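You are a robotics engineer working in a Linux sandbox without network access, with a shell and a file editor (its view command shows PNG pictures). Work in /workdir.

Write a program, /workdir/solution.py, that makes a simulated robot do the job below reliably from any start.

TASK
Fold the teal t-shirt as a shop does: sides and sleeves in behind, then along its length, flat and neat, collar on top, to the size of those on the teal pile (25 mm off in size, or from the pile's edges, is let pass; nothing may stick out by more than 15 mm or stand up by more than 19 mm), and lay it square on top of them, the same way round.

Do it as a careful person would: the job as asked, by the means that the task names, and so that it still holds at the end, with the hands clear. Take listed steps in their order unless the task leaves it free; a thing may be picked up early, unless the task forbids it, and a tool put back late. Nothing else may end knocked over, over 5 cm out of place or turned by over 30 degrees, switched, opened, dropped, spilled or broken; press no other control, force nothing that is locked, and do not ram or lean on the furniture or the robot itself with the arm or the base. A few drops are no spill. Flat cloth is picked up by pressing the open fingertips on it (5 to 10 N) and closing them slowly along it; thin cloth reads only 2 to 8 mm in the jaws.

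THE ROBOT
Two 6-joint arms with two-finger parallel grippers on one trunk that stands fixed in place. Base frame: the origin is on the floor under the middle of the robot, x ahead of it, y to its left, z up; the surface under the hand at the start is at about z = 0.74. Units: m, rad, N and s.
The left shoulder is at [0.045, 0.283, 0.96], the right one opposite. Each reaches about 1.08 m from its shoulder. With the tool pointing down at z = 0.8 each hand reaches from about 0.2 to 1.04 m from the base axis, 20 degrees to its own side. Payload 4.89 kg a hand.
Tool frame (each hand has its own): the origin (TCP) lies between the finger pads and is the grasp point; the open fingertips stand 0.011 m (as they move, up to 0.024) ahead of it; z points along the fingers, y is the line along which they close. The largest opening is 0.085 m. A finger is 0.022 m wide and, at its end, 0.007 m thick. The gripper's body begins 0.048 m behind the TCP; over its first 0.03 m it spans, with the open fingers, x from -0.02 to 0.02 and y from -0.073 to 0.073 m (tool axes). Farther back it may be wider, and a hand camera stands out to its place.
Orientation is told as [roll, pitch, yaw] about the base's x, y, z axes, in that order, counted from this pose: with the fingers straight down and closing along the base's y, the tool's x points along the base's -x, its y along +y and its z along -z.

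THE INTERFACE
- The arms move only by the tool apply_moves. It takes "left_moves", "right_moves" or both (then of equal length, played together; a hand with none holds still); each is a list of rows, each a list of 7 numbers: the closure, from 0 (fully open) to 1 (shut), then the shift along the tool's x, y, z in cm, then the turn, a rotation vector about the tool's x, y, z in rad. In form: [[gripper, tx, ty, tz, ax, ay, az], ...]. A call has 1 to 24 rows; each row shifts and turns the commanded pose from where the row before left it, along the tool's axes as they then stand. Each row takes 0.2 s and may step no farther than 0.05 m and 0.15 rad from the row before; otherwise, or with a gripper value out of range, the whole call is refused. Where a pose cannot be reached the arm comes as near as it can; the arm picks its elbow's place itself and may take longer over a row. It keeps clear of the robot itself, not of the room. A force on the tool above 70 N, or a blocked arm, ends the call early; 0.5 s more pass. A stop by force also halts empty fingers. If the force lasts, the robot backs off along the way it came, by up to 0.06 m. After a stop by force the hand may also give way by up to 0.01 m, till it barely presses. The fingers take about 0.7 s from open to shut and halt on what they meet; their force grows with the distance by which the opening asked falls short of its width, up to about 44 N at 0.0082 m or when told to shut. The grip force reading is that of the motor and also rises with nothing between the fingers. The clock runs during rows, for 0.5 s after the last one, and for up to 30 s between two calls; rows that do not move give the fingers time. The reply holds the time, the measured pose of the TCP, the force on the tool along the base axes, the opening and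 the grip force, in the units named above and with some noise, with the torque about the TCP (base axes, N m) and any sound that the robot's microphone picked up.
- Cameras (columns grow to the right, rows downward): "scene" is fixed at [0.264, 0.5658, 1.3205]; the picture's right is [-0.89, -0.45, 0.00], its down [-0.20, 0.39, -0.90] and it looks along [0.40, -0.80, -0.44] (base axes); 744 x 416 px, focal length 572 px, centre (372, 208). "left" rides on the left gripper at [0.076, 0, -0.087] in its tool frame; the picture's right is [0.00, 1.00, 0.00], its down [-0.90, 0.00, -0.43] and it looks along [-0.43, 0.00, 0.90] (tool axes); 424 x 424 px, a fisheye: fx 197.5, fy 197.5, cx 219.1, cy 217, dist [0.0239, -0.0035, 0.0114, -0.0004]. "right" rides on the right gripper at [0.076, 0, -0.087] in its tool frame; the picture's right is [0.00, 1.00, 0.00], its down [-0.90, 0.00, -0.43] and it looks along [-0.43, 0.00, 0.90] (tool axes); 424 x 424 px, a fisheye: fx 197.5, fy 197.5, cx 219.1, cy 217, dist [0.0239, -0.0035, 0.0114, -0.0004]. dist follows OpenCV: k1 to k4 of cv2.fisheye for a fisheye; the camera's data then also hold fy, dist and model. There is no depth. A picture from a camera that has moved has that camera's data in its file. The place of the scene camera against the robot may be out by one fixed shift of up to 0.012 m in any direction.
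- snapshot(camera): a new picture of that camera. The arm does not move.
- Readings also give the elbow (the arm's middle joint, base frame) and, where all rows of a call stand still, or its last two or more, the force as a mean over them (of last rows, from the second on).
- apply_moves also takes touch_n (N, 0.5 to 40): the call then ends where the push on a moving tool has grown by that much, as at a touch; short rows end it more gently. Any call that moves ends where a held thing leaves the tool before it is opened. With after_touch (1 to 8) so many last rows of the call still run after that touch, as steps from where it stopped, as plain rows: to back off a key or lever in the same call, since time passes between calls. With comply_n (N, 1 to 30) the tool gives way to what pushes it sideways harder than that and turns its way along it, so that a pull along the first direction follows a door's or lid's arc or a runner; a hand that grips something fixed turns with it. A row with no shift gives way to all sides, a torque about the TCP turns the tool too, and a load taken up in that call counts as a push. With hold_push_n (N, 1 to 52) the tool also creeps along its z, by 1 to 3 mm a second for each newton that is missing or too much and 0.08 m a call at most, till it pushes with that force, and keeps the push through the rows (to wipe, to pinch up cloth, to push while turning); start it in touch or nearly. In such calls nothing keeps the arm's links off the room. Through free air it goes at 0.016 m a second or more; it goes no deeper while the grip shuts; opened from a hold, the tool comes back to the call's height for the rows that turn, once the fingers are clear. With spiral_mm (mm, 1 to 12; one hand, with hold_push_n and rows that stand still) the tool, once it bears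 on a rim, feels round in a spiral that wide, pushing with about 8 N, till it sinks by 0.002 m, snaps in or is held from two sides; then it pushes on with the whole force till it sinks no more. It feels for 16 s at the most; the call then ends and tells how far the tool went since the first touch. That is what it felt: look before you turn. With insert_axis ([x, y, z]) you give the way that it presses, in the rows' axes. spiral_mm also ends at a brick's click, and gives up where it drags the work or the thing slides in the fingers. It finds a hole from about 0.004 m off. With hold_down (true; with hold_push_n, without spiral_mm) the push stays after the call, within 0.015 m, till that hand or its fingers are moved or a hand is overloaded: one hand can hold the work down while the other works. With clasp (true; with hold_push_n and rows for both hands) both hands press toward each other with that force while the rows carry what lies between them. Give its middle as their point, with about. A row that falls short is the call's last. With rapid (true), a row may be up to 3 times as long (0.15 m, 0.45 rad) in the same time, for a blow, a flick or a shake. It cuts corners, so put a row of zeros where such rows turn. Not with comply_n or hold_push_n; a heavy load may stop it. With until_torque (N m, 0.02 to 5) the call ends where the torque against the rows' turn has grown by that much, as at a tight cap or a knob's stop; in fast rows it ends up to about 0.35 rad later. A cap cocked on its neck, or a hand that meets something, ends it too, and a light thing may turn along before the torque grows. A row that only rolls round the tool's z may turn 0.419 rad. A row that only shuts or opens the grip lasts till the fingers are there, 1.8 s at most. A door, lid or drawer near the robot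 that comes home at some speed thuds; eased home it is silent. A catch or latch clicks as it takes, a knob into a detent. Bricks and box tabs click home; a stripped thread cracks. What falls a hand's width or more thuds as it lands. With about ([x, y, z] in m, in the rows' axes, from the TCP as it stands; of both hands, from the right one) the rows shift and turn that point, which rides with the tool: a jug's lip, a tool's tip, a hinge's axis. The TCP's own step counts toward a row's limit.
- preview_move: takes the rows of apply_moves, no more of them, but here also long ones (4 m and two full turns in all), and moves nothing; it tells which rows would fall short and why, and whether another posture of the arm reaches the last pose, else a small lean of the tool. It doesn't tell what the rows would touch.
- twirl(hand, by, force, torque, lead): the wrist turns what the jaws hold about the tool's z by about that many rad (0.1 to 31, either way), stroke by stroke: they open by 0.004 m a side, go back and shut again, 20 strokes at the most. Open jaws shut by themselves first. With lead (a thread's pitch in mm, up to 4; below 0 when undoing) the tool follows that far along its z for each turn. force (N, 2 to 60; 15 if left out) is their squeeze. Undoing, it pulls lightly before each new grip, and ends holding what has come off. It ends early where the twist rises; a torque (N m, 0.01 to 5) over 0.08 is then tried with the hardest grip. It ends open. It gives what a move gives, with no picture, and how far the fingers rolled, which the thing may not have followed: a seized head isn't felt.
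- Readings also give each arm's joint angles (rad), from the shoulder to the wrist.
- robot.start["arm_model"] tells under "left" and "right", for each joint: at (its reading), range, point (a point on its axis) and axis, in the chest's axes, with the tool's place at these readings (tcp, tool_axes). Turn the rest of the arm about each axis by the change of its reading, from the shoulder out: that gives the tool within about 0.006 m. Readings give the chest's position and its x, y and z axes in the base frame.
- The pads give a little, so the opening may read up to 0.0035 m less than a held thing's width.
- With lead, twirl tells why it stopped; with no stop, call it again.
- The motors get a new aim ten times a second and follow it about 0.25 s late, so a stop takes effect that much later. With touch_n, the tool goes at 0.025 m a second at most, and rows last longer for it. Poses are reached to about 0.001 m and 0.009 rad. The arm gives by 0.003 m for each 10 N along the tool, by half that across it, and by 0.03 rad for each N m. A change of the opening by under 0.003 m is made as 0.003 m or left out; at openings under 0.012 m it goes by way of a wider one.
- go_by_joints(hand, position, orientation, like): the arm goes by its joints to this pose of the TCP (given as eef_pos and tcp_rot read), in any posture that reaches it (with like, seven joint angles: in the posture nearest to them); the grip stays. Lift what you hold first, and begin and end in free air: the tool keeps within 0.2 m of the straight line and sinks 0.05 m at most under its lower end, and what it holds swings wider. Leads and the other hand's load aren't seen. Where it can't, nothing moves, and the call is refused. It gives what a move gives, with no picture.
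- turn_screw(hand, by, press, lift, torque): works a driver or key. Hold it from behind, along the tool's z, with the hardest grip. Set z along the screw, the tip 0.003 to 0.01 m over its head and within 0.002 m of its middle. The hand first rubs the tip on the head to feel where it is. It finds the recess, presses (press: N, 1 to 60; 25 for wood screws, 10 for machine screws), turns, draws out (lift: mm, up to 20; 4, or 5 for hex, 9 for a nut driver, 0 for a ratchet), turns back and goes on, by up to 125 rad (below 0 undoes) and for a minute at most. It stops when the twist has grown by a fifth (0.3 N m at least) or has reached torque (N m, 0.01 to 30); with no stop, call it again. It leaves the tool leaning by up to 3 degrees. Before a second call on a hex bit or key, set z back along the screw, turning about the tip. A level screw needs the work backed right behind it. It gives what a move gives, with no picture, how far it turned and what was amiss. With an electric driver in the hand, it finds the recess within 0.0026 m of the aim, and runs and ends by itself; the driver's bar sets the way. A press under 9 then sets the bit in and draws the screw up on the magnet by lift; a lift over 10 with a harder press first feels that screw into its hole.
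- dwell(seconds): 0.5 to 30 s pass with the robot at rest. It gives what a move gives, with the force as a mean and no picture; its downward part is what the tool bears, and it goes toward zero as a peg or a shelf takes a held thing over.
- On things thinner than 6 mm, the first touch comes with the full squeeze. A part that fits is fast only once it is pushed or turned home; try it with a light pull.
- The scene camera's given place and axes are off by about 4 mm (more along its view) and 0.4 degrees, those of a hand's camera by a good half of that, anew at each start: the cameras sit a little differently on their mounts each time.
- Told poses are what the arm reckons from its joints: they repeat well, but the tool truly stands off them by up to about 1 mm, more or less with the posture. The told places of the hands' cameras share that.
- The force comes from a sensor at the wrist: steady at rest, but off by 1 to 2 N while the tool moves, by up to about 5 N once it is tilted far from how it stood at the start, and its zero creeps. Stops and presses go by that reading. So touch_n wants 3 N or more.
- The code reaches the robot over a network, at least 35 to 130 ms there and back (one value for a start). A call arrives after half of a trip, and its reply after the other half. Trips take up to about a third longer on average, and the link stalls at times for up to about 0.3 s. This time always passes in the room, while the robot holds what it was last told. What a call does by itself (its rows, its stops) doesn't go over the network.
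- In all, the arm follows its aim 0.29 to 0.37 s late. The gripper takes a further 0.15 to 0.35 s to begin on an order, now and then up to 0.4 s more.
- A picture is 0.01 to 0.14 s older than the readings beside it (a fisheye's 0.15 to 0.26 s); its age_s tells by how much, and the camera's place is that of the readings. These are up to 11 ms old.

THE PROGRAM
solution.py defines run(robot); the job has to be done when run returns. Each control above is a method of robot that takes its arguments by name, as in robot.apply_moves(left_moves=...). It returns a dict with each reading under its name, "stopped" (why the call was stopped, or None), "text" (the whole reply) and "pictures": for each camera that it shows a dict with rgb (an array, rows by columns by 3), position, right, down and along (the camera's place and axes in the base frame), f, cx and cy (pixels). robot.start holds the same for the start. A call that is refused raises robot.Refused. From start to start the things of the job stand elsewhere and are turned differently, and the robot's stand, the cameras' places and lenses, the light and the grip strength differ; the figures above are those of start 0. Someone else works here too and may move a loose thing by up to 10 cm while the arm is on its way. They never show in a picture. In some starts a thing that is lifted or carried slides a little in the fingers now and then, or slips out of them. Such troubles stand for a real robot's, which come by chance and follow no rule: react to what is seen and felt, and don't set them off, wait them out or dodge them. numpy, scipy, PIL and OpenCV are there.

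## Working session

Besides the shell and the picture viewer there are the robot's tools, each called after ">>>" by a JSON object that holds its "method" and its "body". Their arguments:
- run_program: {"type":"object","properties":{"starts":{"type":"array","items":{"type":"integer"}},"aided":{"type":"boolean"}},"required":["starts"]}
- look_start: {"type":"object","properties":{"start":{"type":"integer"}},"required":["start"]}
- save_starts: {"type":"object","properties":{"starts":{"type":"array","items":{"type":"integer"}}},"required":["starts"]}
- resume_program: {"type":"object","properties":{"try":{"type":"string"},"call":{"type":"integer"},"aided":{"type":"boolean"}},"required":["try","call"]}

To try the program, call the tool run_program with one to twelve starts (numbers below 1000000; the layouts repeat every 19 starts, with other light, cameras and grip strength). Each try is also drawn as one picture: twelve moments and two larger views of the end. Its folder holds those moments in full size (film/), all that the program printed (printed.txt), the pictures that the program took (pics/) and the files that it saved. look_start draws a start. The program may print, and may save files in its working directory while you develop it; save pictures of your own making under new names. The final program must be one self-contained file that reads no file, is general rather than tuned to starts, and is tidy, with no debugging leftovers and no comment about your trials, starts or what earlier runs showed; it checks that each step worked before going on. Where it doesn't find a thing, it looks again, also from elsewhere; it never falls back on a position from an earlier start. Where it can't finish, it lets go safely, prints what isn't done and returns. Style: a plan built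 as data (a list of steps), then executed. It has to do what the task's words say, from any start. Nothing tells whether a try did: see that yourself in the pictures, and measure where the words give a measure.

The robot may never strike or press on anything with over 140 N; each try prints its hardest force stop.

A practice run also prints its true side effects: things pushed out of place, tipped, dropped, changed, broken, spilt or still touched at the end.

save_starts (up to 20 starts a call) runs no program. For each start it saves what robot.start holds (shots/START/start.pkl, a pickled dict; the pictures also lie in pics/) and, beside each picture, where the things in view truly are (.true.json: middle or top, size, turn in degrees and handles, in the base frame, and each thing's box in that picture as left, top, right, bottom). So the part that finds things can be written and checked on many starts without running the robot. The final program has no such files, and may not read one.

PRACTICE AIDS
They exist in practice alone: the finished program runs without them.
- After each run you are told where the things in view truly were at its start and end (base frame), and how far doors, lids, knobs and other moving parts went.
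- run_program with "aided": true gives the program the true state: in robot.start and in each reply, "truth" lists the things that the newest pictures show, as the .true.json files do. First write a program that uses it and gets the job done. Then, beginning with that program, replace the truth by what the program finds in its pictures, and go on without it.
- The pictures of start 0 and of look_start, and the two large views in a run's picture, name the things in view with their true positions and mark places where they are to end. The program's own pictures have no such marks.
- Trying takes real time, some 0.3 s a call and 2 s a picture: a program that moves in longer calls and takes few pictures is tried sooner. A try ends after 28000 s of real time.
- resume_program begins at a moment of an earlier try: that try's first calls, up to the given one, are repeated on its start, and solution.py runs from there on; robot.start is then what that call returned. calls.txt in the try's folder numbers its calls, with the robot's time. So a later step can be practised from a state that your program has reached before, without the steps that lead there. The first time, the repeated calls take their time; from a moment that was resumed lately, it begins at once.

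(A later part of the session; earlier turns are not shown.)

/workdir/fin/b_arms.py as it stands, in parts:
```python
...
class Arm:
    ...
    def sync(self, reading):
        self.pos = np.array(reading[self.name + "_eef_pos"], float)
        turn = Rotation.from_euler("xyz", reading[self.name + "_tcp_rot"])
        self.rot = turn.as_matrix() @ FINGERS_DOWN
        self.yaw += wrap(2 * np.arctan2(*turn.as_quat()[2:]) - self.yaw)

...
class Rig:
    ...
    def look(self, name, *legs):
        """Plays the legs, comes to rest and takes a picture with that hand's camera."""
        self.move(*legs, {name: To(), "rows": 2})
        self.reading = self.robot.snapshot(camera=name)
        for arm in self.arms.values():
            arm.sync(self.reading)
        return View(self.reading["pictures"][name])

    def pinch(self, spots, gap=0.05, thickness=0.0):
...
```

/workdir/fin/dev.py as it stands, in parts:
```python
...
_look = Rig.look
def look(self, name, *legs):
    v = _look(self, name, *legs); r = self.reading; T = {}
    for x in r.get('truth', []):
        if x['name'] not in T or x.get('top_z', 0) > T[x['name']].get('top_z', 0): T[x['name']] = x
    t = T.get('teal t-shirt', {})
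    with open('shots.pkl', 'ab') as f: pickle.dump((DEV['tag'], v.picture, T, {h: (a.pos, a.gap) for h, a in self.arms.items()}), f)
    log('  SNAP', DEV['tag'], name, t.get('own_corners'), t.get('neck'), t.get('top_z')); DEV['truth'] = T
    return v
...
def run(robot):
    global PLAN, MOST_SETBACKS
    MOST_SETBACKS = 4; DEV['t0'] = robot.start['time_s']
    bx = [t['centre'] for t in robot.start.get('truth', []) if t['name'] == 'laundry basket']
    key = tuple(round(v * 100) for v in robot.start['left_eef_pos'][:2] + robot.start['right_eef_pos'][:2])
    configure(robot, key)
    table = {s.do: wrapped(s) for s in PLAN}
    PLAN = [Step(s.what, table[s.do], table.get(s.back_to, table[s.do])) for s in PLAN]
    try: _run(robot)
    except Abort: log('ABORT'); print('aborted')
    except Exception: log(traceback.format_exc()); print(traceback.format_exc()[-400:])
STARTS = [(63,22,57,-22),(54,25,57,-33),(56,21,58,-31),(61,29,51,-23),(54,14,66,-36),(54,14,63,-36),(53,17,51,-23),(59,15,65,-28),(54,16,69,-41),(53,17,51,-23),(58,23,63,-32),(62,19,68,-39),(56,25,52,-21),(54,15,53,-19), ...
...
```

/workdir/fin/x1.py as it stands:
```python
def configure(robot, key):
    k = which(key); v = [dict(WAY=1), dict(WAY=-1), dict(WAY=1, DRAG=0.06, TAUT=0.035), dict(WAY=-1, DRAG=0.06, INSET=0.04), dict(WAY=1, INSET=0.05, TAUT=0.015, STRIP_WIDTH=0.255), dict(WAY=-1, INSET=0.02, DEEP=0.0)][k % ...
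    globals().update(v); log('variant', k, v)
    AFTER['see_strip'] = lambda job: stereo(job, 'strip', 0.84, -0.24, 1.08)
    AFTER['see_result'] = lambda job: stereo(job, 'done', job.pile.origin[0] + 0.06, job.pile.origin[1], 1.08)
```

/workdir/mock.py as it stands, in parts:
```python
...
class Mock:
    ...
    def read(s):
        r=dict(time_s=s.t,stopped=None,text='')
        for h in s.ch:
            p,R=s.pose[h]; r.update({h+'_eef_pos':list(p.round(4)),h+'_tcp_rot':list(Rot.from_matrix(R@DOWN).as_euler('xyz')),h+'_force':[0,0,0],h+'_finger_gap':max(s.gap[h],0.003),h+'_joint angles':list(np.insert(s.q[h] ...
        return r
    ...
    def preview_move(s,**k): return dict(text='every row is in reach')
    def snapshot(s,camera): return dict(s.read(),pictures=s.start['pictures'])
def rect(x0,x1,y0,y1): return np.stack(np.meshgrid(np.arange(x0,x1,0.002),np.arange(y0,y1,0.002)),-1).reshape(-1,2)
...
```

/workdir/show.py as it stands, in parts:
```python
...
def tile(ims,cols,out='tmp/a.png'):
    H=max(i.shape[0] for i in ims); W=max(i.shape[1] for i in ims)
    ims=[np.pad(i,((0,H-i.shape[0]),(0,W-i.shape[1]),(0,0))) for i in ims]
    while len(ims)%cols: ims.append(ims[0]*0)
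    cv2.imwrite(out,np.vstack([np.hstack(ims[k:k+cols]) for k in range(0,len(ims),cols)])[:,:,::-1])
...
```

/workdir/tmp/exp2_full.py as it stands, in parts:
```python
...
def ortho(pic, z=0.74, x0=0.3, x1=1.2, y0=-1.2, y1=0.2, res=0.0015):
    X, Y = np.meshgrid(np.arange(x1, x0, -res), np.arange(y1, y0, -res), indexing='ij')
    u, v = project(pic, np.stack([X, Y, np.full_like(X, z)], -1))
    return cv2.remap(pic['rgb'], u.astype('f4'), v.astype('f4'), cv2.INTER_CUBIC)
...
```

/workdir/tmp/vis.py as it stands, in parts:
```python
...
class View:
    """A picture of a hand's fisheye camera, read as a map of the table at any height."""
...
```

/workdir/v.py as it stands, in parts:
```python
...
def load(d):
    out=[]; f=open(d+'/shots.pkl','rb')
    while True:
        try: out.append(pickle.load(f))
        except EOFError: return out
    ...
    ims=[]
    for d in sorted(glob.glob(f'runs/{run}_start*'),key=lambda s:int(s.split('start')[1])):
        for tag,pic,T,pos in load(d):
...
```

>>> {"method": "run_program", "body": {"starts": [0,1,2,3,4,5], "aided": true}}

```text
start 0: the program ran to its end; ended at 2 s after 2 calls; force stops 0; side effects: none; picture: runs/022_start0/film.png
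truly, at the start (base frame, m): teal t-shirt middle [0.603, -0.038, 0.788], its own corners (two of the hem, then the upper outer ends) [[0.612, -0.132, 0.748], [0.584, -0.027, 0.746], [0.734, -0.118, 0.756], [0.544, -0.108, 0.745]], the middle of its top edge [0.636, 0.073, 0.748], 12% lying open; laundry basket middle [0.626, -0.03, 0.782], turned -90.0 degrees
truly, at the end (base frame, m): teal t-shirt middle [0.603, -0.038, 0.788], its own corners (two of the hem, then the upper outer ends) [[0.612, -0.132, 0.748], [0.584, -0.027, 0.746], [0.734, -0.118, 0.756], [0.544, -0.108, 0.745]], the middle of its top edge [0.636, 0.073, 0.748], 12% lying open
~~~~~~~^^^^^^^^^^^^^^
  File "solution.py", line 906, in look
    v = _look(self, name, *legs); r = self.reading; T = {}
  File "solution.py", line 253, in look
    arm.sync(self.reading)
    ~~~~~~~~^^^^^^^^^^^^^^
  File "solution.py", line 121, in sync
    self.pos = np.array(reading[self.name + "_eef_pos"], float)
                        ~~~~~~~^^^^^^^^^^^^^^^^^^^^^^^^
KeyError: 'left_eef_pos'

start 1: the program ran to its end; ended at 2 s after 2 calls; force stops 0; side effects: none; picture: runs/022_start1/film.png
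truly, at the start (base frame, m): teal t-shirt middle [0.601, -0.038, 0.788], its own corners (two of the hem, then the upper outer ends) [[0.621, -0.131, 0.748], [0.581, -0.03, 0.745], [0.74, -0.102, 0.756], [0.55, -0.114, 0.745]], the middle of its top edge [0.62, 0.076, 0.748], 12% lying open; laundry basket middle [0.623, -0.028, 0.782], turned -83.0 degrees
truly, at the end (base frame, m): teal t-shirt middle [0.601, -0.038, 0.788], its own corners (two of the hem, then the upper outer ends) [[0.621, -0.131, 0.748], [0.581, -0.03, 0.745], [0.74, -0.102, 0.756], [0.55, -0.114, 0.745]], the middle of its top edge [0.62, 0.076, 0.748], 12% lying open
~~~~~~~^^^^^^^^^^^^^^
  File "solution.py", line 906, in look
    v = _look(self, name, *legs); r = self.reading; T = {}
  File "solution.py", line 253, in look
    arm.sync(self.reading)
    ~~~~~~~~^^^^^^^^^^^^^^
  File "solution.py", line 121, in sync
    self.pos = np.array(reading[self.name + "_eef_pos"], float)
                        ~~~~~~~^^^^^^^^^^^^^^^^^^^^^^^^
KeyError: 'left_eef_pos'

start 2: the program ran to its end; ended at 2 s after 2 calls; force stops 0; side effects: none; picture: runs/022_start2/film.png
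truly, at the start (base frame, m): teal t-shirt middle [0.535, -0.02, 0.788], its own corners (two of the hem, then the upper outer ends) [[0.543, -0.114, 0.748], [0.516, -0.009, 0.746], [0.665, -0.101, 0.756], [0.475, -0.089, 0.745]], the middle of its top edge [0.568, 0.091, 0.748], 12% lying open; laundry basket middle [0.558, -0.012, 0.782], turned -90.0 degrees
truly, at the end (base frame, m): teal t-shirt middle [0.535, -0.02, 0.788], its own corners (two of the hem, then the upper outer ends) [[0.543, -0.114, 0.748], [0.516, -0.009, 0.746], [0.665, -0.101, 0.756], [0.475, -0.089, 0.745]], the middle of its top edge [0.568, 0.091, 0.748], 12% lying open
~~~~~~~^^^^^^^^^^^^^^
  File "solution.py", line 906, in look
    v = _look(self, name, *legs); r = self.reading; T = {}
  File "solution.py", line 253, in look
    arm.sync(self.reading)
    ~~~~~~~~^^^^^^^^^^^^^^
  File "solution.py", line 121, in sync
    self.pos = np.array(reading[self.name + "_eef_pos"], float)
                        ~~~~~~~^^^^^^^^^^^^^^^^^^^^^^^^
KeyError: 'left_eef_pos'

start 3: the program ran to its end; ended at 2 s after 2 calls; force stops 0; side effects: none; picture: runs/022_start3/film.png
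truly, at the start (base frame, m): teal t-shirt middle [0.602, -0.025, 0.788], its own corners (two of the hem, then the upper outer ends) [[0.597, -0.119, 0.748], [0.585, -0.012, 0.746], [0.719, -0.124, 0.756], [0.533, -0.085, 0.745]], the middle of its top edge [0.652, 0.08, 0.748], 12% lying open; laundry basket middle [0.626, -0.02, 0.782], turned -99.0 degrees
truly, at the end (base frame, m): teal t-shirt middle [0.602, -0.025, 0.788], its own corners (two of the hem, then the upper outer ends) [[0.597, -0.119, 0.748], [0.585, -0.012, 0.746], [0.719, -0.124, 0.756], [0.533, -0.085, 0.745]], the middle of its top edge [0.652, 0.08, 0.748], 12% lying open
~~~~~~~^^^^^^^^^^^^^^
  File "solution.py", line 906, in look
    v = _look(self, name, *legs); r = self.reading; T = {}
  File "solution.py", line 253, in look
    arm.sync(self.reading)
    ~~~~~~~~^^^^^^^^^^^^^^
  File "solution.py", line 121, in sync
    self.pos = np.array(reading[self.name + "_eef_pos"], float)
                        ~~~~~~~^^^^^^^^^^^^^^^^^^^^^^^^
KeyError: 'left_eef_pos'

start 4: the program ran to its end; ended at 2 s after 2 calls; force stops 0; side effects: none; picture: runs/022_start4/film.png
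truly, at the start (base frame, m): teal t-shirt middle [0.558, -0.039, 0.788], its own corners (two of the hem, then the upper outer ends) [[0.57, -0.133, 0.748], [0.539, -0.029, 0.746], [0.691, -0.114, 0.756], [0.501, -0.111, 0.745]], the middle of its top edge [0.587, 0.073, 0.748], 12% lying open; laundry basket middle [0.58, -0.03, 0.782], turned -88.0 degrees
truly, at the end (base frame, m): teal t-shirt middle [0.558, -0.039, 0.788], its own corners (two of the hem, then the upper outer ends) [[0.57, -0.133, 0.748], [0.539, -0.029, 0.746], [0.691, -0.114, 0.756], [0.501, -0.111, 0.745]], the middle of its top edge [0.587, 0.073, 0.748], 12% lying open
~~~~~~~^^^^^^^^^^^^^^
  File "solution.py", line 906, in look
    v = _look(self, name, *legs); r = self.reading; T = {}
  File "solution.py", line 253, in look
    arm.sync(self.reading)
    ~~~~~~~~^^^^^^^^^^^^^^
  File "solution.py", line 121, in sync
    self.pos = np.array(reading[self.name + "_eef_pos"], float)
                        ~~~~~~~^^^^^^^^^^^^^^^^^^^^^^^^
KeyError: 'left_eef_pos'

start 5: the program ran to its end; ended at 2 s after 2 calls; force stops 0; side effects: none; picture: runs/022_start5/film.png
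truly, at the start (base frame, m): teal t-shirt middle [0.595, -0.037, 0.788], its own corners (two of the hem, then the upper outer ends) [[0.606, -0.131, 0.748], [0.576, -0.027, 0.746], [0.727, -0.114, 0.756], [0.537, -0.108, 0.745]], the middle of its top edge [0.625, 0.075, 0.748], 12% lying open; laundry basket middle [0.617, -0.028, 0.782], turned -89.0 degrees
truly, at the end (base frame, m): teal t-shirt middle [0.595, -0.037, 0.788], its own corners (two of the hem, then the upper outer ends) [[0.606, -0.131, 0.748], [0.576, -0.027, 0.746], [0.727, -0.114, 0.756], [0.537, -0.108, 0.745]], the middle of its top edge [0.625, 0.075, 0.748], 12% lying open
~~~~~~~^^^^^^^^^^^^^^
  File "solution.py", line 906, in look
    v = _look(self, name, *legs); r = self.reading; T = {}
  File "solution.py", line 253, in look
    arm.sync(self.reading)
    ~~~~~~~~^^^^^^^^^^^^^^
  File "solution.py", line 121, in sync
    self.pos = np.array(reading[self.name + "_eef_pos"], float)
                        ~~~~~~~^^^^^^^^^^^^^^^^^^^^^^^^
KeyError: 'left_eef_pos'
```

```bash
cd /workdir; python3 - <<'E'
p='fin/b_arms.py'; s=open(p).read()
s=s.replace('''        self.reading = self.robot.snapshot(camera=name)
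        for arm in self.arms.values():
            arm.sync(self.reading)
        return View(self.reading["pictures"][name])
''','''        for arm in self.arms.values():
            arm.sync(self.reading)
        return View(self.robot.snapshot(camera=name)["pictures"][name])
''')
open(p,'w').write(s)
p='fin/dev.py'; s=open(p).read()
s=s.replace("v = _look(self, name, *legs); r = self.reading; T = {}","v = _look(self, name, *legs); r = DEV['snap']; T = {}")
s=s.replace("    configure(robot, key)\n","""    configure(robot, key)
    class Proxy:
        def __getattr__(s, n): return getattr(real, n)
        def snapshot(s, **k): DEV['snap'] = real.snapshot(**k); return DEV['snap']
    real = robot; robot = Proxy()
""")
open(p,'w').write(s)
p='mock.py'; s=open(p).read()
s=s.replace("return dict(s.read(),pictures=s.start['pictures'])","return dict(pictures=s.start['pictures'])")
open(p,'w').write(s)
E
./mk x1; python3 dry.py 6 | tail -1
```

```text
end 172.70000000000002
```

>>> {"method": "run_program", "body": {"starts": [0,1,2,3,4,5], "aided": true}}

```text
start 0: the program ran to its end; ended at 325 s after 179 calls; force stops 0; side effects: none; picture: runs/023_start0/film.png
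truly, at the start (base frame, m): teal t-shirt middle [0.603, -0.038, 0.788], its own corners (two of the hem, then the upper outer ends) [[0.612, -0.132, 0.748], [0.584, -0.027, 0.746], [0.734, -0.118, 0.756], [0.544, -0.108, 0.745]], the middle of its top edge [0.636, 0.073, 0.748], 12% lying open; laundry basket middle [0.626, -0.03, 0.782], turned -90.0 degrees
truly, at the end (base frame, m): teal t-shirt middle [0.612, -0.78, 0.785], its own corners (two of the hem, then the upper outer ends) [[0.745, -0.64, 0.745], [0.714, -0.925, 0.793], [0.721, -0.857, 0.789], [0.74, -0.683, 0.773]], the middle of its top edge [0.787, -0.71, 0.778], 34% lying open
truly, parts that move: brown carton left top flap turns from 90 (shut) to 0 (open) degrees: 0 at the start, 0 to 0 on the way, 0 at the end; label roll turns from 0 (shut) to 360 (open) degrees: 0 at the start, 0 to 0 on the way, 0 at the end
Could not put the tray back: the tray would not slide to its place.

start 1: the program ran to its end; ended at 386 s after 226 calls; force stops 0; side effects: uniform basket was pushed out of place; pile tray was pushed out of place; picture: runs/023_start1/film.png
truly, at the start (base frame, m): teal t-shirt middle [0.601, -0.038, 0.788], its own corners (two of the hem, then the upper outer ends) [[0.621, -0.131, 0.748], [0.581, -0.03, 0.745], [0.74, -0.102, 0.756], [0.55, -0.114, 0.745]], the middle of its top edge [0.62, 0.076, 0.748], 12% lying open; laundry basket middle [0.623, -0.028, 0.782], turned -83.0 degrees
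truly, at the end (base frame, m): teal t-shirt middle [0.514, 0.005, 0.78], its own corners (two of the hem, then the upper outer ends) [[0.611, 0.135, 0.732], [0.637, -0.158, 0.787], [0.596, -0.049, 0.796], [0.618, 0.135, 0.742]], the middle of its top edge [0.685, 0.015, 0.788], 29% lying open; folded teal t-shirt middle [0.521, -0.058, 0.773], turned -90.0 degrees; folded teal t-shirt middle [0.53, -0.061, 0.753], turned -91.0 degrees; uniform tray middle [0.52, -0.06, 0.745], turned -91.0 degrees
truly, parts that move: label roll turns from 0 (shut) to 360 (open) degrees: 0 at the start, 0 to 0 on the way, 0 at the end
Could not put the tray back: the tray would not slide to its place.
Could not put the tray back: the tray would not slide to its place.
Could not put the tray back: the tray would not slide to its place.
aborted

start 2: the program ran to its end; ended at 381 s after 223 calls; force stops 1, the hardest at 70 N; side effects: uniform basket was pushed out of place; pile tray was pushed out of place; picture: runs/023_start2/film.png
truly, at the start (base frame, m): teal t-shirt middle [0.535, -0.02, 0.788], its own corners (two of the hem, then the upper outer ends) [[0.543, -0.114, 0.748], [0.516, -0.009, 0.746], [0.665, -0.101, 0.756], [0.475, -0.089, 0.745]], the middle of its top edge [0.568, 0.091, 0.748], 12% lying open; laundry basket middle [0.558, -0.012, 0.782], turned -90.0 degrees
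truly, at the end (base frame, m): teal t-shirt middle [0.49, 0.039, 0.74], its own corners (two of the hem, then the upper outer ends) [[0.664, 0.141, 0.699], [0.636, -0.084, 0.791], [0.568, -0.011, 0.796], [0.499, 0.123, 0.462]], the middle of its top edge [0.659, 0.087, 0.777], 26% lying open; folded teal t-shirt middle [0.527, -0.06, 0.773], turned -90.0 degrees; folded teal t-shirt middle [0.536, -0.064, 0.753], turned -91.0 degrees; uniform tray middle [0.525, -0.064, 0.745], turned -91.0 degrees
truly, parts that move: label roll turns from 0 (shut) to 360 (open) degrees: 0 at the start, 0 to 0 on the way, 0 at the end
Could not put the tray back: the tray would not slide to its place.
Could not put the tray back: the tray would not slide to its place.
Could not put the tray back: the tray would not slide to its place.
aborted

start 3: the program ran to its end; ended at 343 s after 191 calls; force stops 0; side effects: pile tray was pushed out of place; uniform basket was pushed out of place; picture: runs/023_start3/film.png
truly, at the start (base frame, m): teal t-shirt middle [0.602, -0.025, 0.788], its own corners (two of the hem, then the upper outer ends) [[0.597, -0.119, 0.748], [0.585, -0.012, 0.746], [0.719, -0.124, 0.756], [0.533, -0.085, 0.745]], the middle of its top edge [0.652, 0.08, 0.748], 12% lying open; laundry basket middle [0.626, -0.02, 0.782], turned -99.0 degrees
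truly, at the end (base frame, m): teal t-shirt middle [0.5, -0.006, 0.778], its own corners (two of the hem, then the upper outer ends) [[0.62, 0.116, 0.742], [0.634, -0.162, 0.785], [0.59, -0.065, 0.796], [0.591, 0.133, 0.739]], the middle of its top edge [0.679, 0.027, 0.785], 31% lying open; folded teal t-shirt middle [0.519, -0.058, 0.773], turned -90.0 degrees; folded teal t-shirt middle [0.528, -0.06, 0.753], turned -91.0 degrees; uniform tray middle [0.516, -0.061, 0.745], turned -90.0 degrees
truly, parts that move: label roll turns from 0 (shut) to 360 (open) degrees: 0 at the start, 0 to 0 on the way, 0 at the end
Could not put the tray back: the tray would not slide to its place.
Could not put the tray back: the tray would not slide to its place.
aborted

start 4: the program ran to its end; ended at 233 s after 119 calls; force stops 0; side effects: none; picture: runs/023_start4/film.png
truly, at the start (base frame, m): teal t-shirt middle [0.558, -0.039, 0.788], its own corners (two of the hem, then the upper outer ends) [[0.57, -0.133, 0.748], [0.539, -0.029, 0.746], [0.691, -0.114, 0.756], [0.501, -0.111, 0.745]], the middle of its top edge [0.587, 0.073, 0.748], 12% lying open; laundry basket middle [0.58, -0.03, 0.782], turned -88.0 degrees
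truly, at the end (base frame, m): teal t-shirt middle [0.61, -0.769, 0.794], its own corners (two of the hem, then the upper outer ends) [[0.74, -0.611, 0.774], [0.733, -0.802, 0.797], [0.717, -0.77, 0.79], [0.688, -0.692, 0.792]], the middle of its top edge [0.777, -0.716, 0.785], 30% lying open
truly, parts that move: label roll turns from 0 (shut) to 360 (open) degrees: 0 at the start, 0 to 0 on the way, 0 at the end

start 5: the program ran to its end; ended at 281 s after 150 calls; force stops 0; side effects: uniform basket was pushed out of place; pile tray was pushed out of place; picture: runs/023_start5/film.png
truly, at the start (base frame, m): teal t-shirt middle [0.595, -0.037, 0.788], its own corners (two of the hem, then the upper outer ends) [[0.606, -0.131, 0.748], [0.576, -0.027, 0.746], [0.727, -0.114, 0.756], [0.537, -0.108, 0.745]], the middle of its top edge [0.625, 0.075, 0.748], 12% lying open; laundry basket middle [0.617, -0.028, 0.782], turned -89.0 degrees
truly, at the end (base frame, m): teal t-shirt middle [0.75, -0.175, 0.745], its own corners (two of the hem, then the upper outer ends) [[0.973, -0.37, 0.742], [1.029, 0.08, 0.753], [0.529, 0.091, 0.743], [0.561, -0.422, 0.743]], the middle of its top edge [0.437, -0.201, 0.742], 83% lying open
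truly, parts that move: label roll turns from 0 (shut) to 360 (open) degrees: 0 at the start, 0 to 0 on the way, 0 at the end
Could not fold the first side and sleeve in behind: a move was stopped or fell short.
Could not check that it lies face up: the shirt does not lie face up.
Could not find the sleeves: no sleeve lies free.
Could not check that it lies flat: the shirt does not lie flat.
Could not check that it lies flat: the shirt does not lie flat.
Not done: check that it lies flat; fold the first side and sleeve in behind; check the first side; fold the second side and sleeve in behind; check the width; bring the pile near; fold the shirt along its length onto the pile; check the shirt on the pile; put the tray back; put the basket back; take the hands clear
```

```bash
cd /workdir; for k in 0 1 2 3 4 5; do echo "== $k"; grep -E "STEP|SETBACK|NOT ARR|refused|variant" runs/023_start$k/log.txt | cut -c1-330 | sed 's/STEP //' | tr '\n' ';' | cut -c1-1900; echo; done
cat > g.py <<'E'
"""g.py RUN tags [starts] : grid of orthos, one row per start"""
import sys,glob; from w import *
run=sys.argv[1]; tags=sys.argv[2].split(','); ims=[]; cols=int(sys.argv[4]) if len(sys.argv)>4 else 6
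for d in sorted(glob.glob(f'runs/{run}_start*'),key=lambda s:int(s.split('start')[1])):
    k=d.split('start')[1]
    if len(sys.argv)>3 and sys.argv[3]!='.' and k not in sys.argv[3].split(','): continue
    for t,p,T,_ in load(d):
        if t in tags:
            box=(0.3,1.12,-0.66,0.2); res=0.0027; o=lab(ortho(p,0.748,*box,res),k+' '+t.replace('see_','')); q=T.get('teal t-shirt')
            if q:
                for j,c in enumerate(q['own_corners']+[q['neck']]): cv2.putText(o,'hHsSn'[j],(int((box[3]-c[1])/res)-4,int((box[1]-c[0])/res)+4),0,0.45,(255,255,0) if j<2 else (255,0,255),1)
            ims.append(o)
tile(ims,cols)
E
python3 g.py 023 see_sleeves,see_hem,see_face,see_first_side,see_strip . 5
```

```text
== 0
[0] variant 0 {'WAY': 1};[0] survey 0.0;[6] clear_tray 3.5;[21] lift_heap 14.4;[107] clear_basket 24.0;[232] take_tip 36.8;[324] take_opposite_tip 45.1;[429] spread_by_tips 56.7;[520] see_sleeves 67.7;[523] spread_by_sleeves 69.8;[604]  79.5 dt 3.0 ('l', [0.62, 0.078, 1.339], [-0.1, -3.7, -1.1], 0.0035) ('r', [0.622, -0.6, 1.34], [0.6, 4.0, -0.7], 0.0027) NOT ARRIVED ["stopped in row 7 (right hand): the force on the tool changed by as much as was asked; the commanded pose now lies on the row's line, as far along as t"];[667] see_hem 85.8;[678] lay_flat 87.9;[755]  98.1 dt 1.9 ('l', [0.603, 0.033, 1.417], [-0.5, -3.7, -1.3], 0.0032) ('r', [0.6, -0.415, 1.419], [0.7, 4.5, -0.6], 0.0027) NOT ARRIVED ["stopped in row 4 (left hand): the force on the tool changed by as much as was asked; the commanded pose now lies on the row's line, as far along as th"];[847] see_face 107.0;[854] see_flat 109.4;[854] tuck_first_side 109.4;[1071] see_first_side 129.3;[1077] tuck_second_side 131.8;[1211] see_strip 143.4;[1230] fetch_tray 150.1;[1262] fold_onto_pile 166.0;[1617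] see_result 187.0;[1635] return_tray 193.7;[1723] 199.3 dt 3.6 ('r', [0.494, 0.102, 0.755], [0.3, 2.1, 2.4], 0.0856) NOT ARRIVED ["stopped in row 4 (right hand): the force on the tool changed by as much as was asked; the commanded pose now lies on the row's line, as far along as t"];[1836] 208.6 dt 4.0 ('r', [0.493, 0.115, 0.746], [0.0, 2.0, 2.7], 0.0853) NOT ARRIVED ["stopped in row 4 (right hand): the force on the tool changed by as much as was asked; the commanded pose now lies on the row's line, as far along as t"];[1934] 217.8 dt 3.9 ('r', [0.493, 0.116, 0.748], [0.5, 1.3, 1.9], 0.0853) NOT ARRIVED ["stopped in row 4 (right hand): the force on the tool changed by as much as was asked; the commanded pose now lies on the row's line, as far along as t"];[2027] 227.3 dt 4.1 ('r', [0.495, 0.121, 0.747], [0.9, 0.2, 2.5]

== 1
[0] variant 1 {'WAY': -1};[0] survey 0.0;[6] clear_tray 3.6;[33] lift_heap 24.2;[108] clear_basket 32.3;[225] take_tip 45.9;[299] take_opposite_tip 53.2;[404] spread_by_tips 65.1;[497] see_sleeves 76.4;[500] spread_by_sleeves 78.5;[584]  88.5 dt 3.7 ('l', [0.619, 0.093, 1.341], [-0.1, -4.4, -1.0], 0.0032) ('r', [0.622, -0.613, 1.34], [-0.3, 3.8, -0.5], 0.0032) NOT ARRIVED ["stopped in row 7 (right hand): the force on the tool changed by as much as was asked; the commanded pose now lies on the row's line, as far along as t"];[647] see_hem 94.4;[653] lay_flat 96.6;[671] 100.4 dt 3.8 ('l', [0.88, -0.055, 0.744], [-0.5, -2.0, 0.9], 0.005) ('r', [0.863, -0.499, 0.743], [-0.6, 1.8, 2.0], 0.0025) NOT ARRIVED ['stopped in row 9 (right hand): the held thing left the tool; the commanded pose is now the measured one'];[710] 104.7 dt 2.1 ('l', [0.601, 0.081, 1.42], [-1.2, -5.0, -1.6], 0.005) ('r', [0.601, -0.381, 1.42], [-0.7, 3.2, 0.0], 0.0025) NOT ARRIVED ["stopped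 in row 4 (right hand): the force on the tool changed by as much as was asked; the commanded pose now lies on the row's line, as far along as t"];[785] see_face 112.0;[790] see_flat 114.4;[790] tuck_first_side 114.4;[791]   preview refused;[792]   preview refused;[952] see_first_side 131.2;[957] tuck_second_side 133.4;[1115] see_strip 147.4;[1128] fetch_tray 154.1;[1160] fold_onto_pile 170.3;[1592] see_result 190.5;[1610] return_tray 197.1;[1669] 201.8 dt 2.5 ('r', [0.485, 0.099, 0.782], [-1.1, 2.8, 1.7], 0.0853) NOT ARRIVED ["stopped in row 3 (right hand): the force on the tool changed by as much as was asked; the commanded pose now lies on the row's line, as far along as t"];[1759] 210.4 dt 2.6 ('r', [0.483, 0.1, 0.782], [-1.5, 2.9, 1.2], 0.0853) NOT ARRIVED ["stopped in row 3 (right hand): the force on the tool changed by as much as was asked; the commanded pose now lies on the row's line, as far along as t"];[1858

== 2
[0] variant 2 {'WAY': 1, 'DRAG': 0.06, 'TAUT': 0.035};[0] survey 0.0;[6] clear_tray 3.4;[31] lift_heap 23.7;[125] clear_basket 33.1;[247] take_tip 46.7;[321]  53.5 dt 2.5 ('r', [0.635, -0.074, 0.749], [0.5, -0.3, 2.8], 0.0044) NOT ARRIVED ['stopped in row 7 (right hand): the force on the tool passed its limit at 70 N (the readings are from after the stop); the commanded pose is now the me'];[321] take_opposite_tip 53.5;[421] spread_by_tips 63.9;[470]  69.8 dt 3.8 ('l', [0.621, 0.108, 1.339], [0.0, -2.9, -0.4], 0.0036) ('r', [0.619, -0.628, 1.34], [0.3, 3.3, -0.9], 0.0044) NOT ARRIVED ["stopped in row 8 (right hand): the force on the tool changed by as much as was asked; the commanded pose now lies on the row's line, as far along as t"];[525] see_sleeves 75.5;[531] spread_by_sleeves 77.7;[653]  89.8 dt 2.5 ('l', [0.619, 0.065, 1.339], [-0.4, -2.9, -0.8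], 0.0027) ('r', [0.62, -0.586, 1.339], [0.2, 3.6, -0.4], 0.004) NOT ARRIVED ["stopped in row 5 (right hand): the force on the tool changed by as much as was asked; the commanded pose now lies on the row's line, as far along as t"];[710] see_hem 95.5;[726] lay_flat 97.8;[792] 105.8 dt 1.9 ('l', [0.601, 0.033, 1.418], [-0.7, -2.5, -1.1], 0.0032) ('r', [0.599, -0.413, 1.419], [0.5, 3.1, -0.2], 0.0027) NOT ARRIVED ["stopped in row 4 (left hand): the force on the tool changed by as much as was asked; the commanded pose now lies on the row's line, as far along as th"];[874] see_face 113.2;[879] see_flat 115.5;[879] tuck_first_side 115.5;[1071] see_first_side 132.6;[1076] tuck_second_side 134.9;[1222] see_strip 147.2;[1240] fetch_tray 153.7;[1271] fold_onto_pile 170.0;[1579] see_result 186.7;[1594] return_tray 193.2;[1657] 199.2 dt 4.0 ('r', [0.492, 0.121, 0.749], [-0.1, 0.3, 3.7], 0.0856) NOT ARRIVED ["stopped in row 4 (right hand): the force on the tool changed by as much as was asked; the commanded pose now lies on the row's

== 3
[0] variant 3 {'WAY': -1, 'DRAG': 0.06, 'INSET': 0.04};[0] survey 0.0;[5] clear_tray 3.6;[20] lift_heap 14.7;[96] clear_basket 23.5;[234] take_tip 37.5;[344] take_opposite_tip 49.0;[440] spread_by_tips 60.2;[524] see_sleeves 71.5;[527] spread_by_sleeves 73.8;[663] see_hem 90.8;[668] lay_flat 93.1;[759] 105.9 dt 1.8 ('l', [0.601, 0.072, 1.42], [0.1, -2.9, -1.6], 0.0045) ('r', [0.602, -0.373, 1.419], [0.0, 3.5, -1.4], 0.0027) NOT ARRIVED ["stopped in row 3 (left hand): the force on the tool changed by as much as was asked; the commanded pose now lies on the row's line, as far along as th"];[842] see_face 114.1;[846] see_flat 116.4;[846] tuck_first_side 116.4;[847]   preview refused;[848]   preview refused;[1099] see_first_side 139.8;[1103] tuck_second_side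 142.0;[1369] see_strip 160.1;[1386] fetch_tray 166.9;[1417] fold_onto_pile 183.1;[1705] see_result 200.0;[1725] return_tray 206.6;[1812] 212.3 dt 3.6 ('r', [0.483, 0.104, 0.757], [0.2, 4.0, 2.1], 0.0853) NOT ARRIVED ["stopped in row 4 (right hand): the force on the tool changed by as much as was asked; the commanded pose now lies on the row's line, as far along as t"];[1922] 221.7 dt 3.9 ('r', [0.485, 0.115, 0.751], [0.3, 2.3, 1.6], 0.0853) NOT ARRIVED ["stopped in row 4 (right hand): the force on the tool changed by as much as was asked; the commanded pose now lies on the row's line, as far along as t"];[2006] 231.1 dt 3.9 ('r', [0.485, 0.116, 0.75], [0.7, 2.0, 1.8], 0.0853) NOT ARRIVED ["stopped in row 4 (right hand): the force on the tool changed by as much as was asked; the commanded pose now lies on the row's line, as far along as t"];[2095] 240.4 dt 3.9 ('r', [0.484, 0.119, 0.749], [0.2, 1.6, 3.1], 0.0853) NOT ARRIVED ["stopped in row 4 (right hand): the force on the tool changed by as much as was asked; the commanded pose now lies on the row's line, as far along as t"];[2174] 249.8 dt 3.9 ('r', [0.484, 0.119, 0

== 4
[0] variant 4 {'WAY': 1, 'INSET': 0.05, 'TAUT': 0.015, 'STRIP_WIDTH': 0.255};[0] survey 0.0;[6] clear_tray 3.6;[20] lift_heap 14.8;[105] clear_basket 24.2;[228] take_tip 38.9;[309] take_opposite_tip 47.0;[426] spread_by_tips 61.2;[512] see_sleeves 72.6;[516] spread_by_sleeves 74.7;[691] see_hem 94.4;[698] lay_flat 96.6;[799] 108.4 dt 1.7 ('l', [0.6, 0.03, 1.419], [-0.7, -3.4, -0.3], 0.0048) ('r', [0.6, -0.411, 1.42], [0.6, 2.4, -0.1], 0.0035) NOT ARRIVED ["stopped in row 3 (left hand): the force on the tool changed by as much as was asked; the commanded pose now lies on the row's line, as far along as th"];[894] see_face 117.6;[901] see_flat 120.2;[901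] tuck_first_side 120.2;[1091] see_first_side 137.7;[1096] tuck_second_side 140.0;[1292] see_strip 154.6;[1307] fetch_tray 161.3;[1340] fold_onto_pile 178.0;[1340]   preview refused;[1657] see_result 195.4;[1677] return_tray 202.0;[1918] return_basket 216.4;[1945] clear_hands 230.3;

== 5
[0] variant 5 {'WAY': -1, 'INSET': 0.02, 'DEEP': 0.0};[0] survey 0.0;[5] clear_tray 3.6;[33] lift_heap 25.7;[110] clear_basket 33.8;[231] take_tip 48.2;[369] take_opposite_tip 59.6;[467] spread_by_tips 69.8;[516]  76.0 dt 4.2 ('l', [0.62, 0.082, 1.34], [-0.6, -2.8, -0.2], 0.0048) ('r', [0.621, -0.601, 1.339], [-0.2, 4.0, -0.8], 0.0029) NOT ARRIVED ["stopped in row 10 (right hand): the force on the tool changed by as much as was asked; the commanded pose now lies on the row's line, as far along as "];[569] see_sleeves 81.6;[575] spread_by_sleeves 83.7;[682]  94.2 dt 3.7 ('l', [0.621, 0.093, 1.34], [-0.8, -3.5, -0.5], 0.0031) ('r', [0.62, -0.613, 1.339], [-0.2, 4.1, -1.4], 0.0041) NOT ARRIVED ["stopped in row 7 (right hand): the force on the tool changed by as much as was asked; the commanded pose now lies on the row's line, as far along as t"];[743] see_hem 100.0;[751] lay_flat 102.1;[774] 106.2 dt 4.1 ('l', [0.888, -0.085, 0.744], [-0.5, -0.4, 1.9], 0.0036) ('r', [0.834, -0.525, 0.743], [0.5, 1.1, 0.9], 0.0065) NOT ARRIVED ['stopped in row 10 (left hand): the held thing left the tool; the commanded pose is now the measured one'];[825] 110.5 dt 2.1 ('l', [0.6, 0.081, 1.418], [-0.9, -2.7, 0.3], 0.0036) ('r', [0.6, -0.379, 1.418], [-0.6, 3.4, -1.1], 0.0041) NOT ARRIVED ["stopped in row 4 (left hand): the force on the tool changed by as much as was asked; the commanded pose now lies on the row's line, as far along as th"];[908] see_face 118.9;[914] see_flat 122.2;[914] tuck_first_side 122.2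;[915]   preview refused;[916]   preview refused;[960] 127.9 dt 2.0 ('l', [0.383, -0.234, 0.904], [-0.3, 0.8, 0.7], 0.0031) ('r', [0.982, -0.318, 0.93], [-1.0, 0.3, -1.4], 0.0036) NOT ARRIVED ['left hand out of reach, approached as far as the arm can: row 6 (row 6: the arm would meet the other arm; short by 0.031 m and 0.035 rad)'];[960] SETBACK a move was stopped or fell short;[988] 13
```

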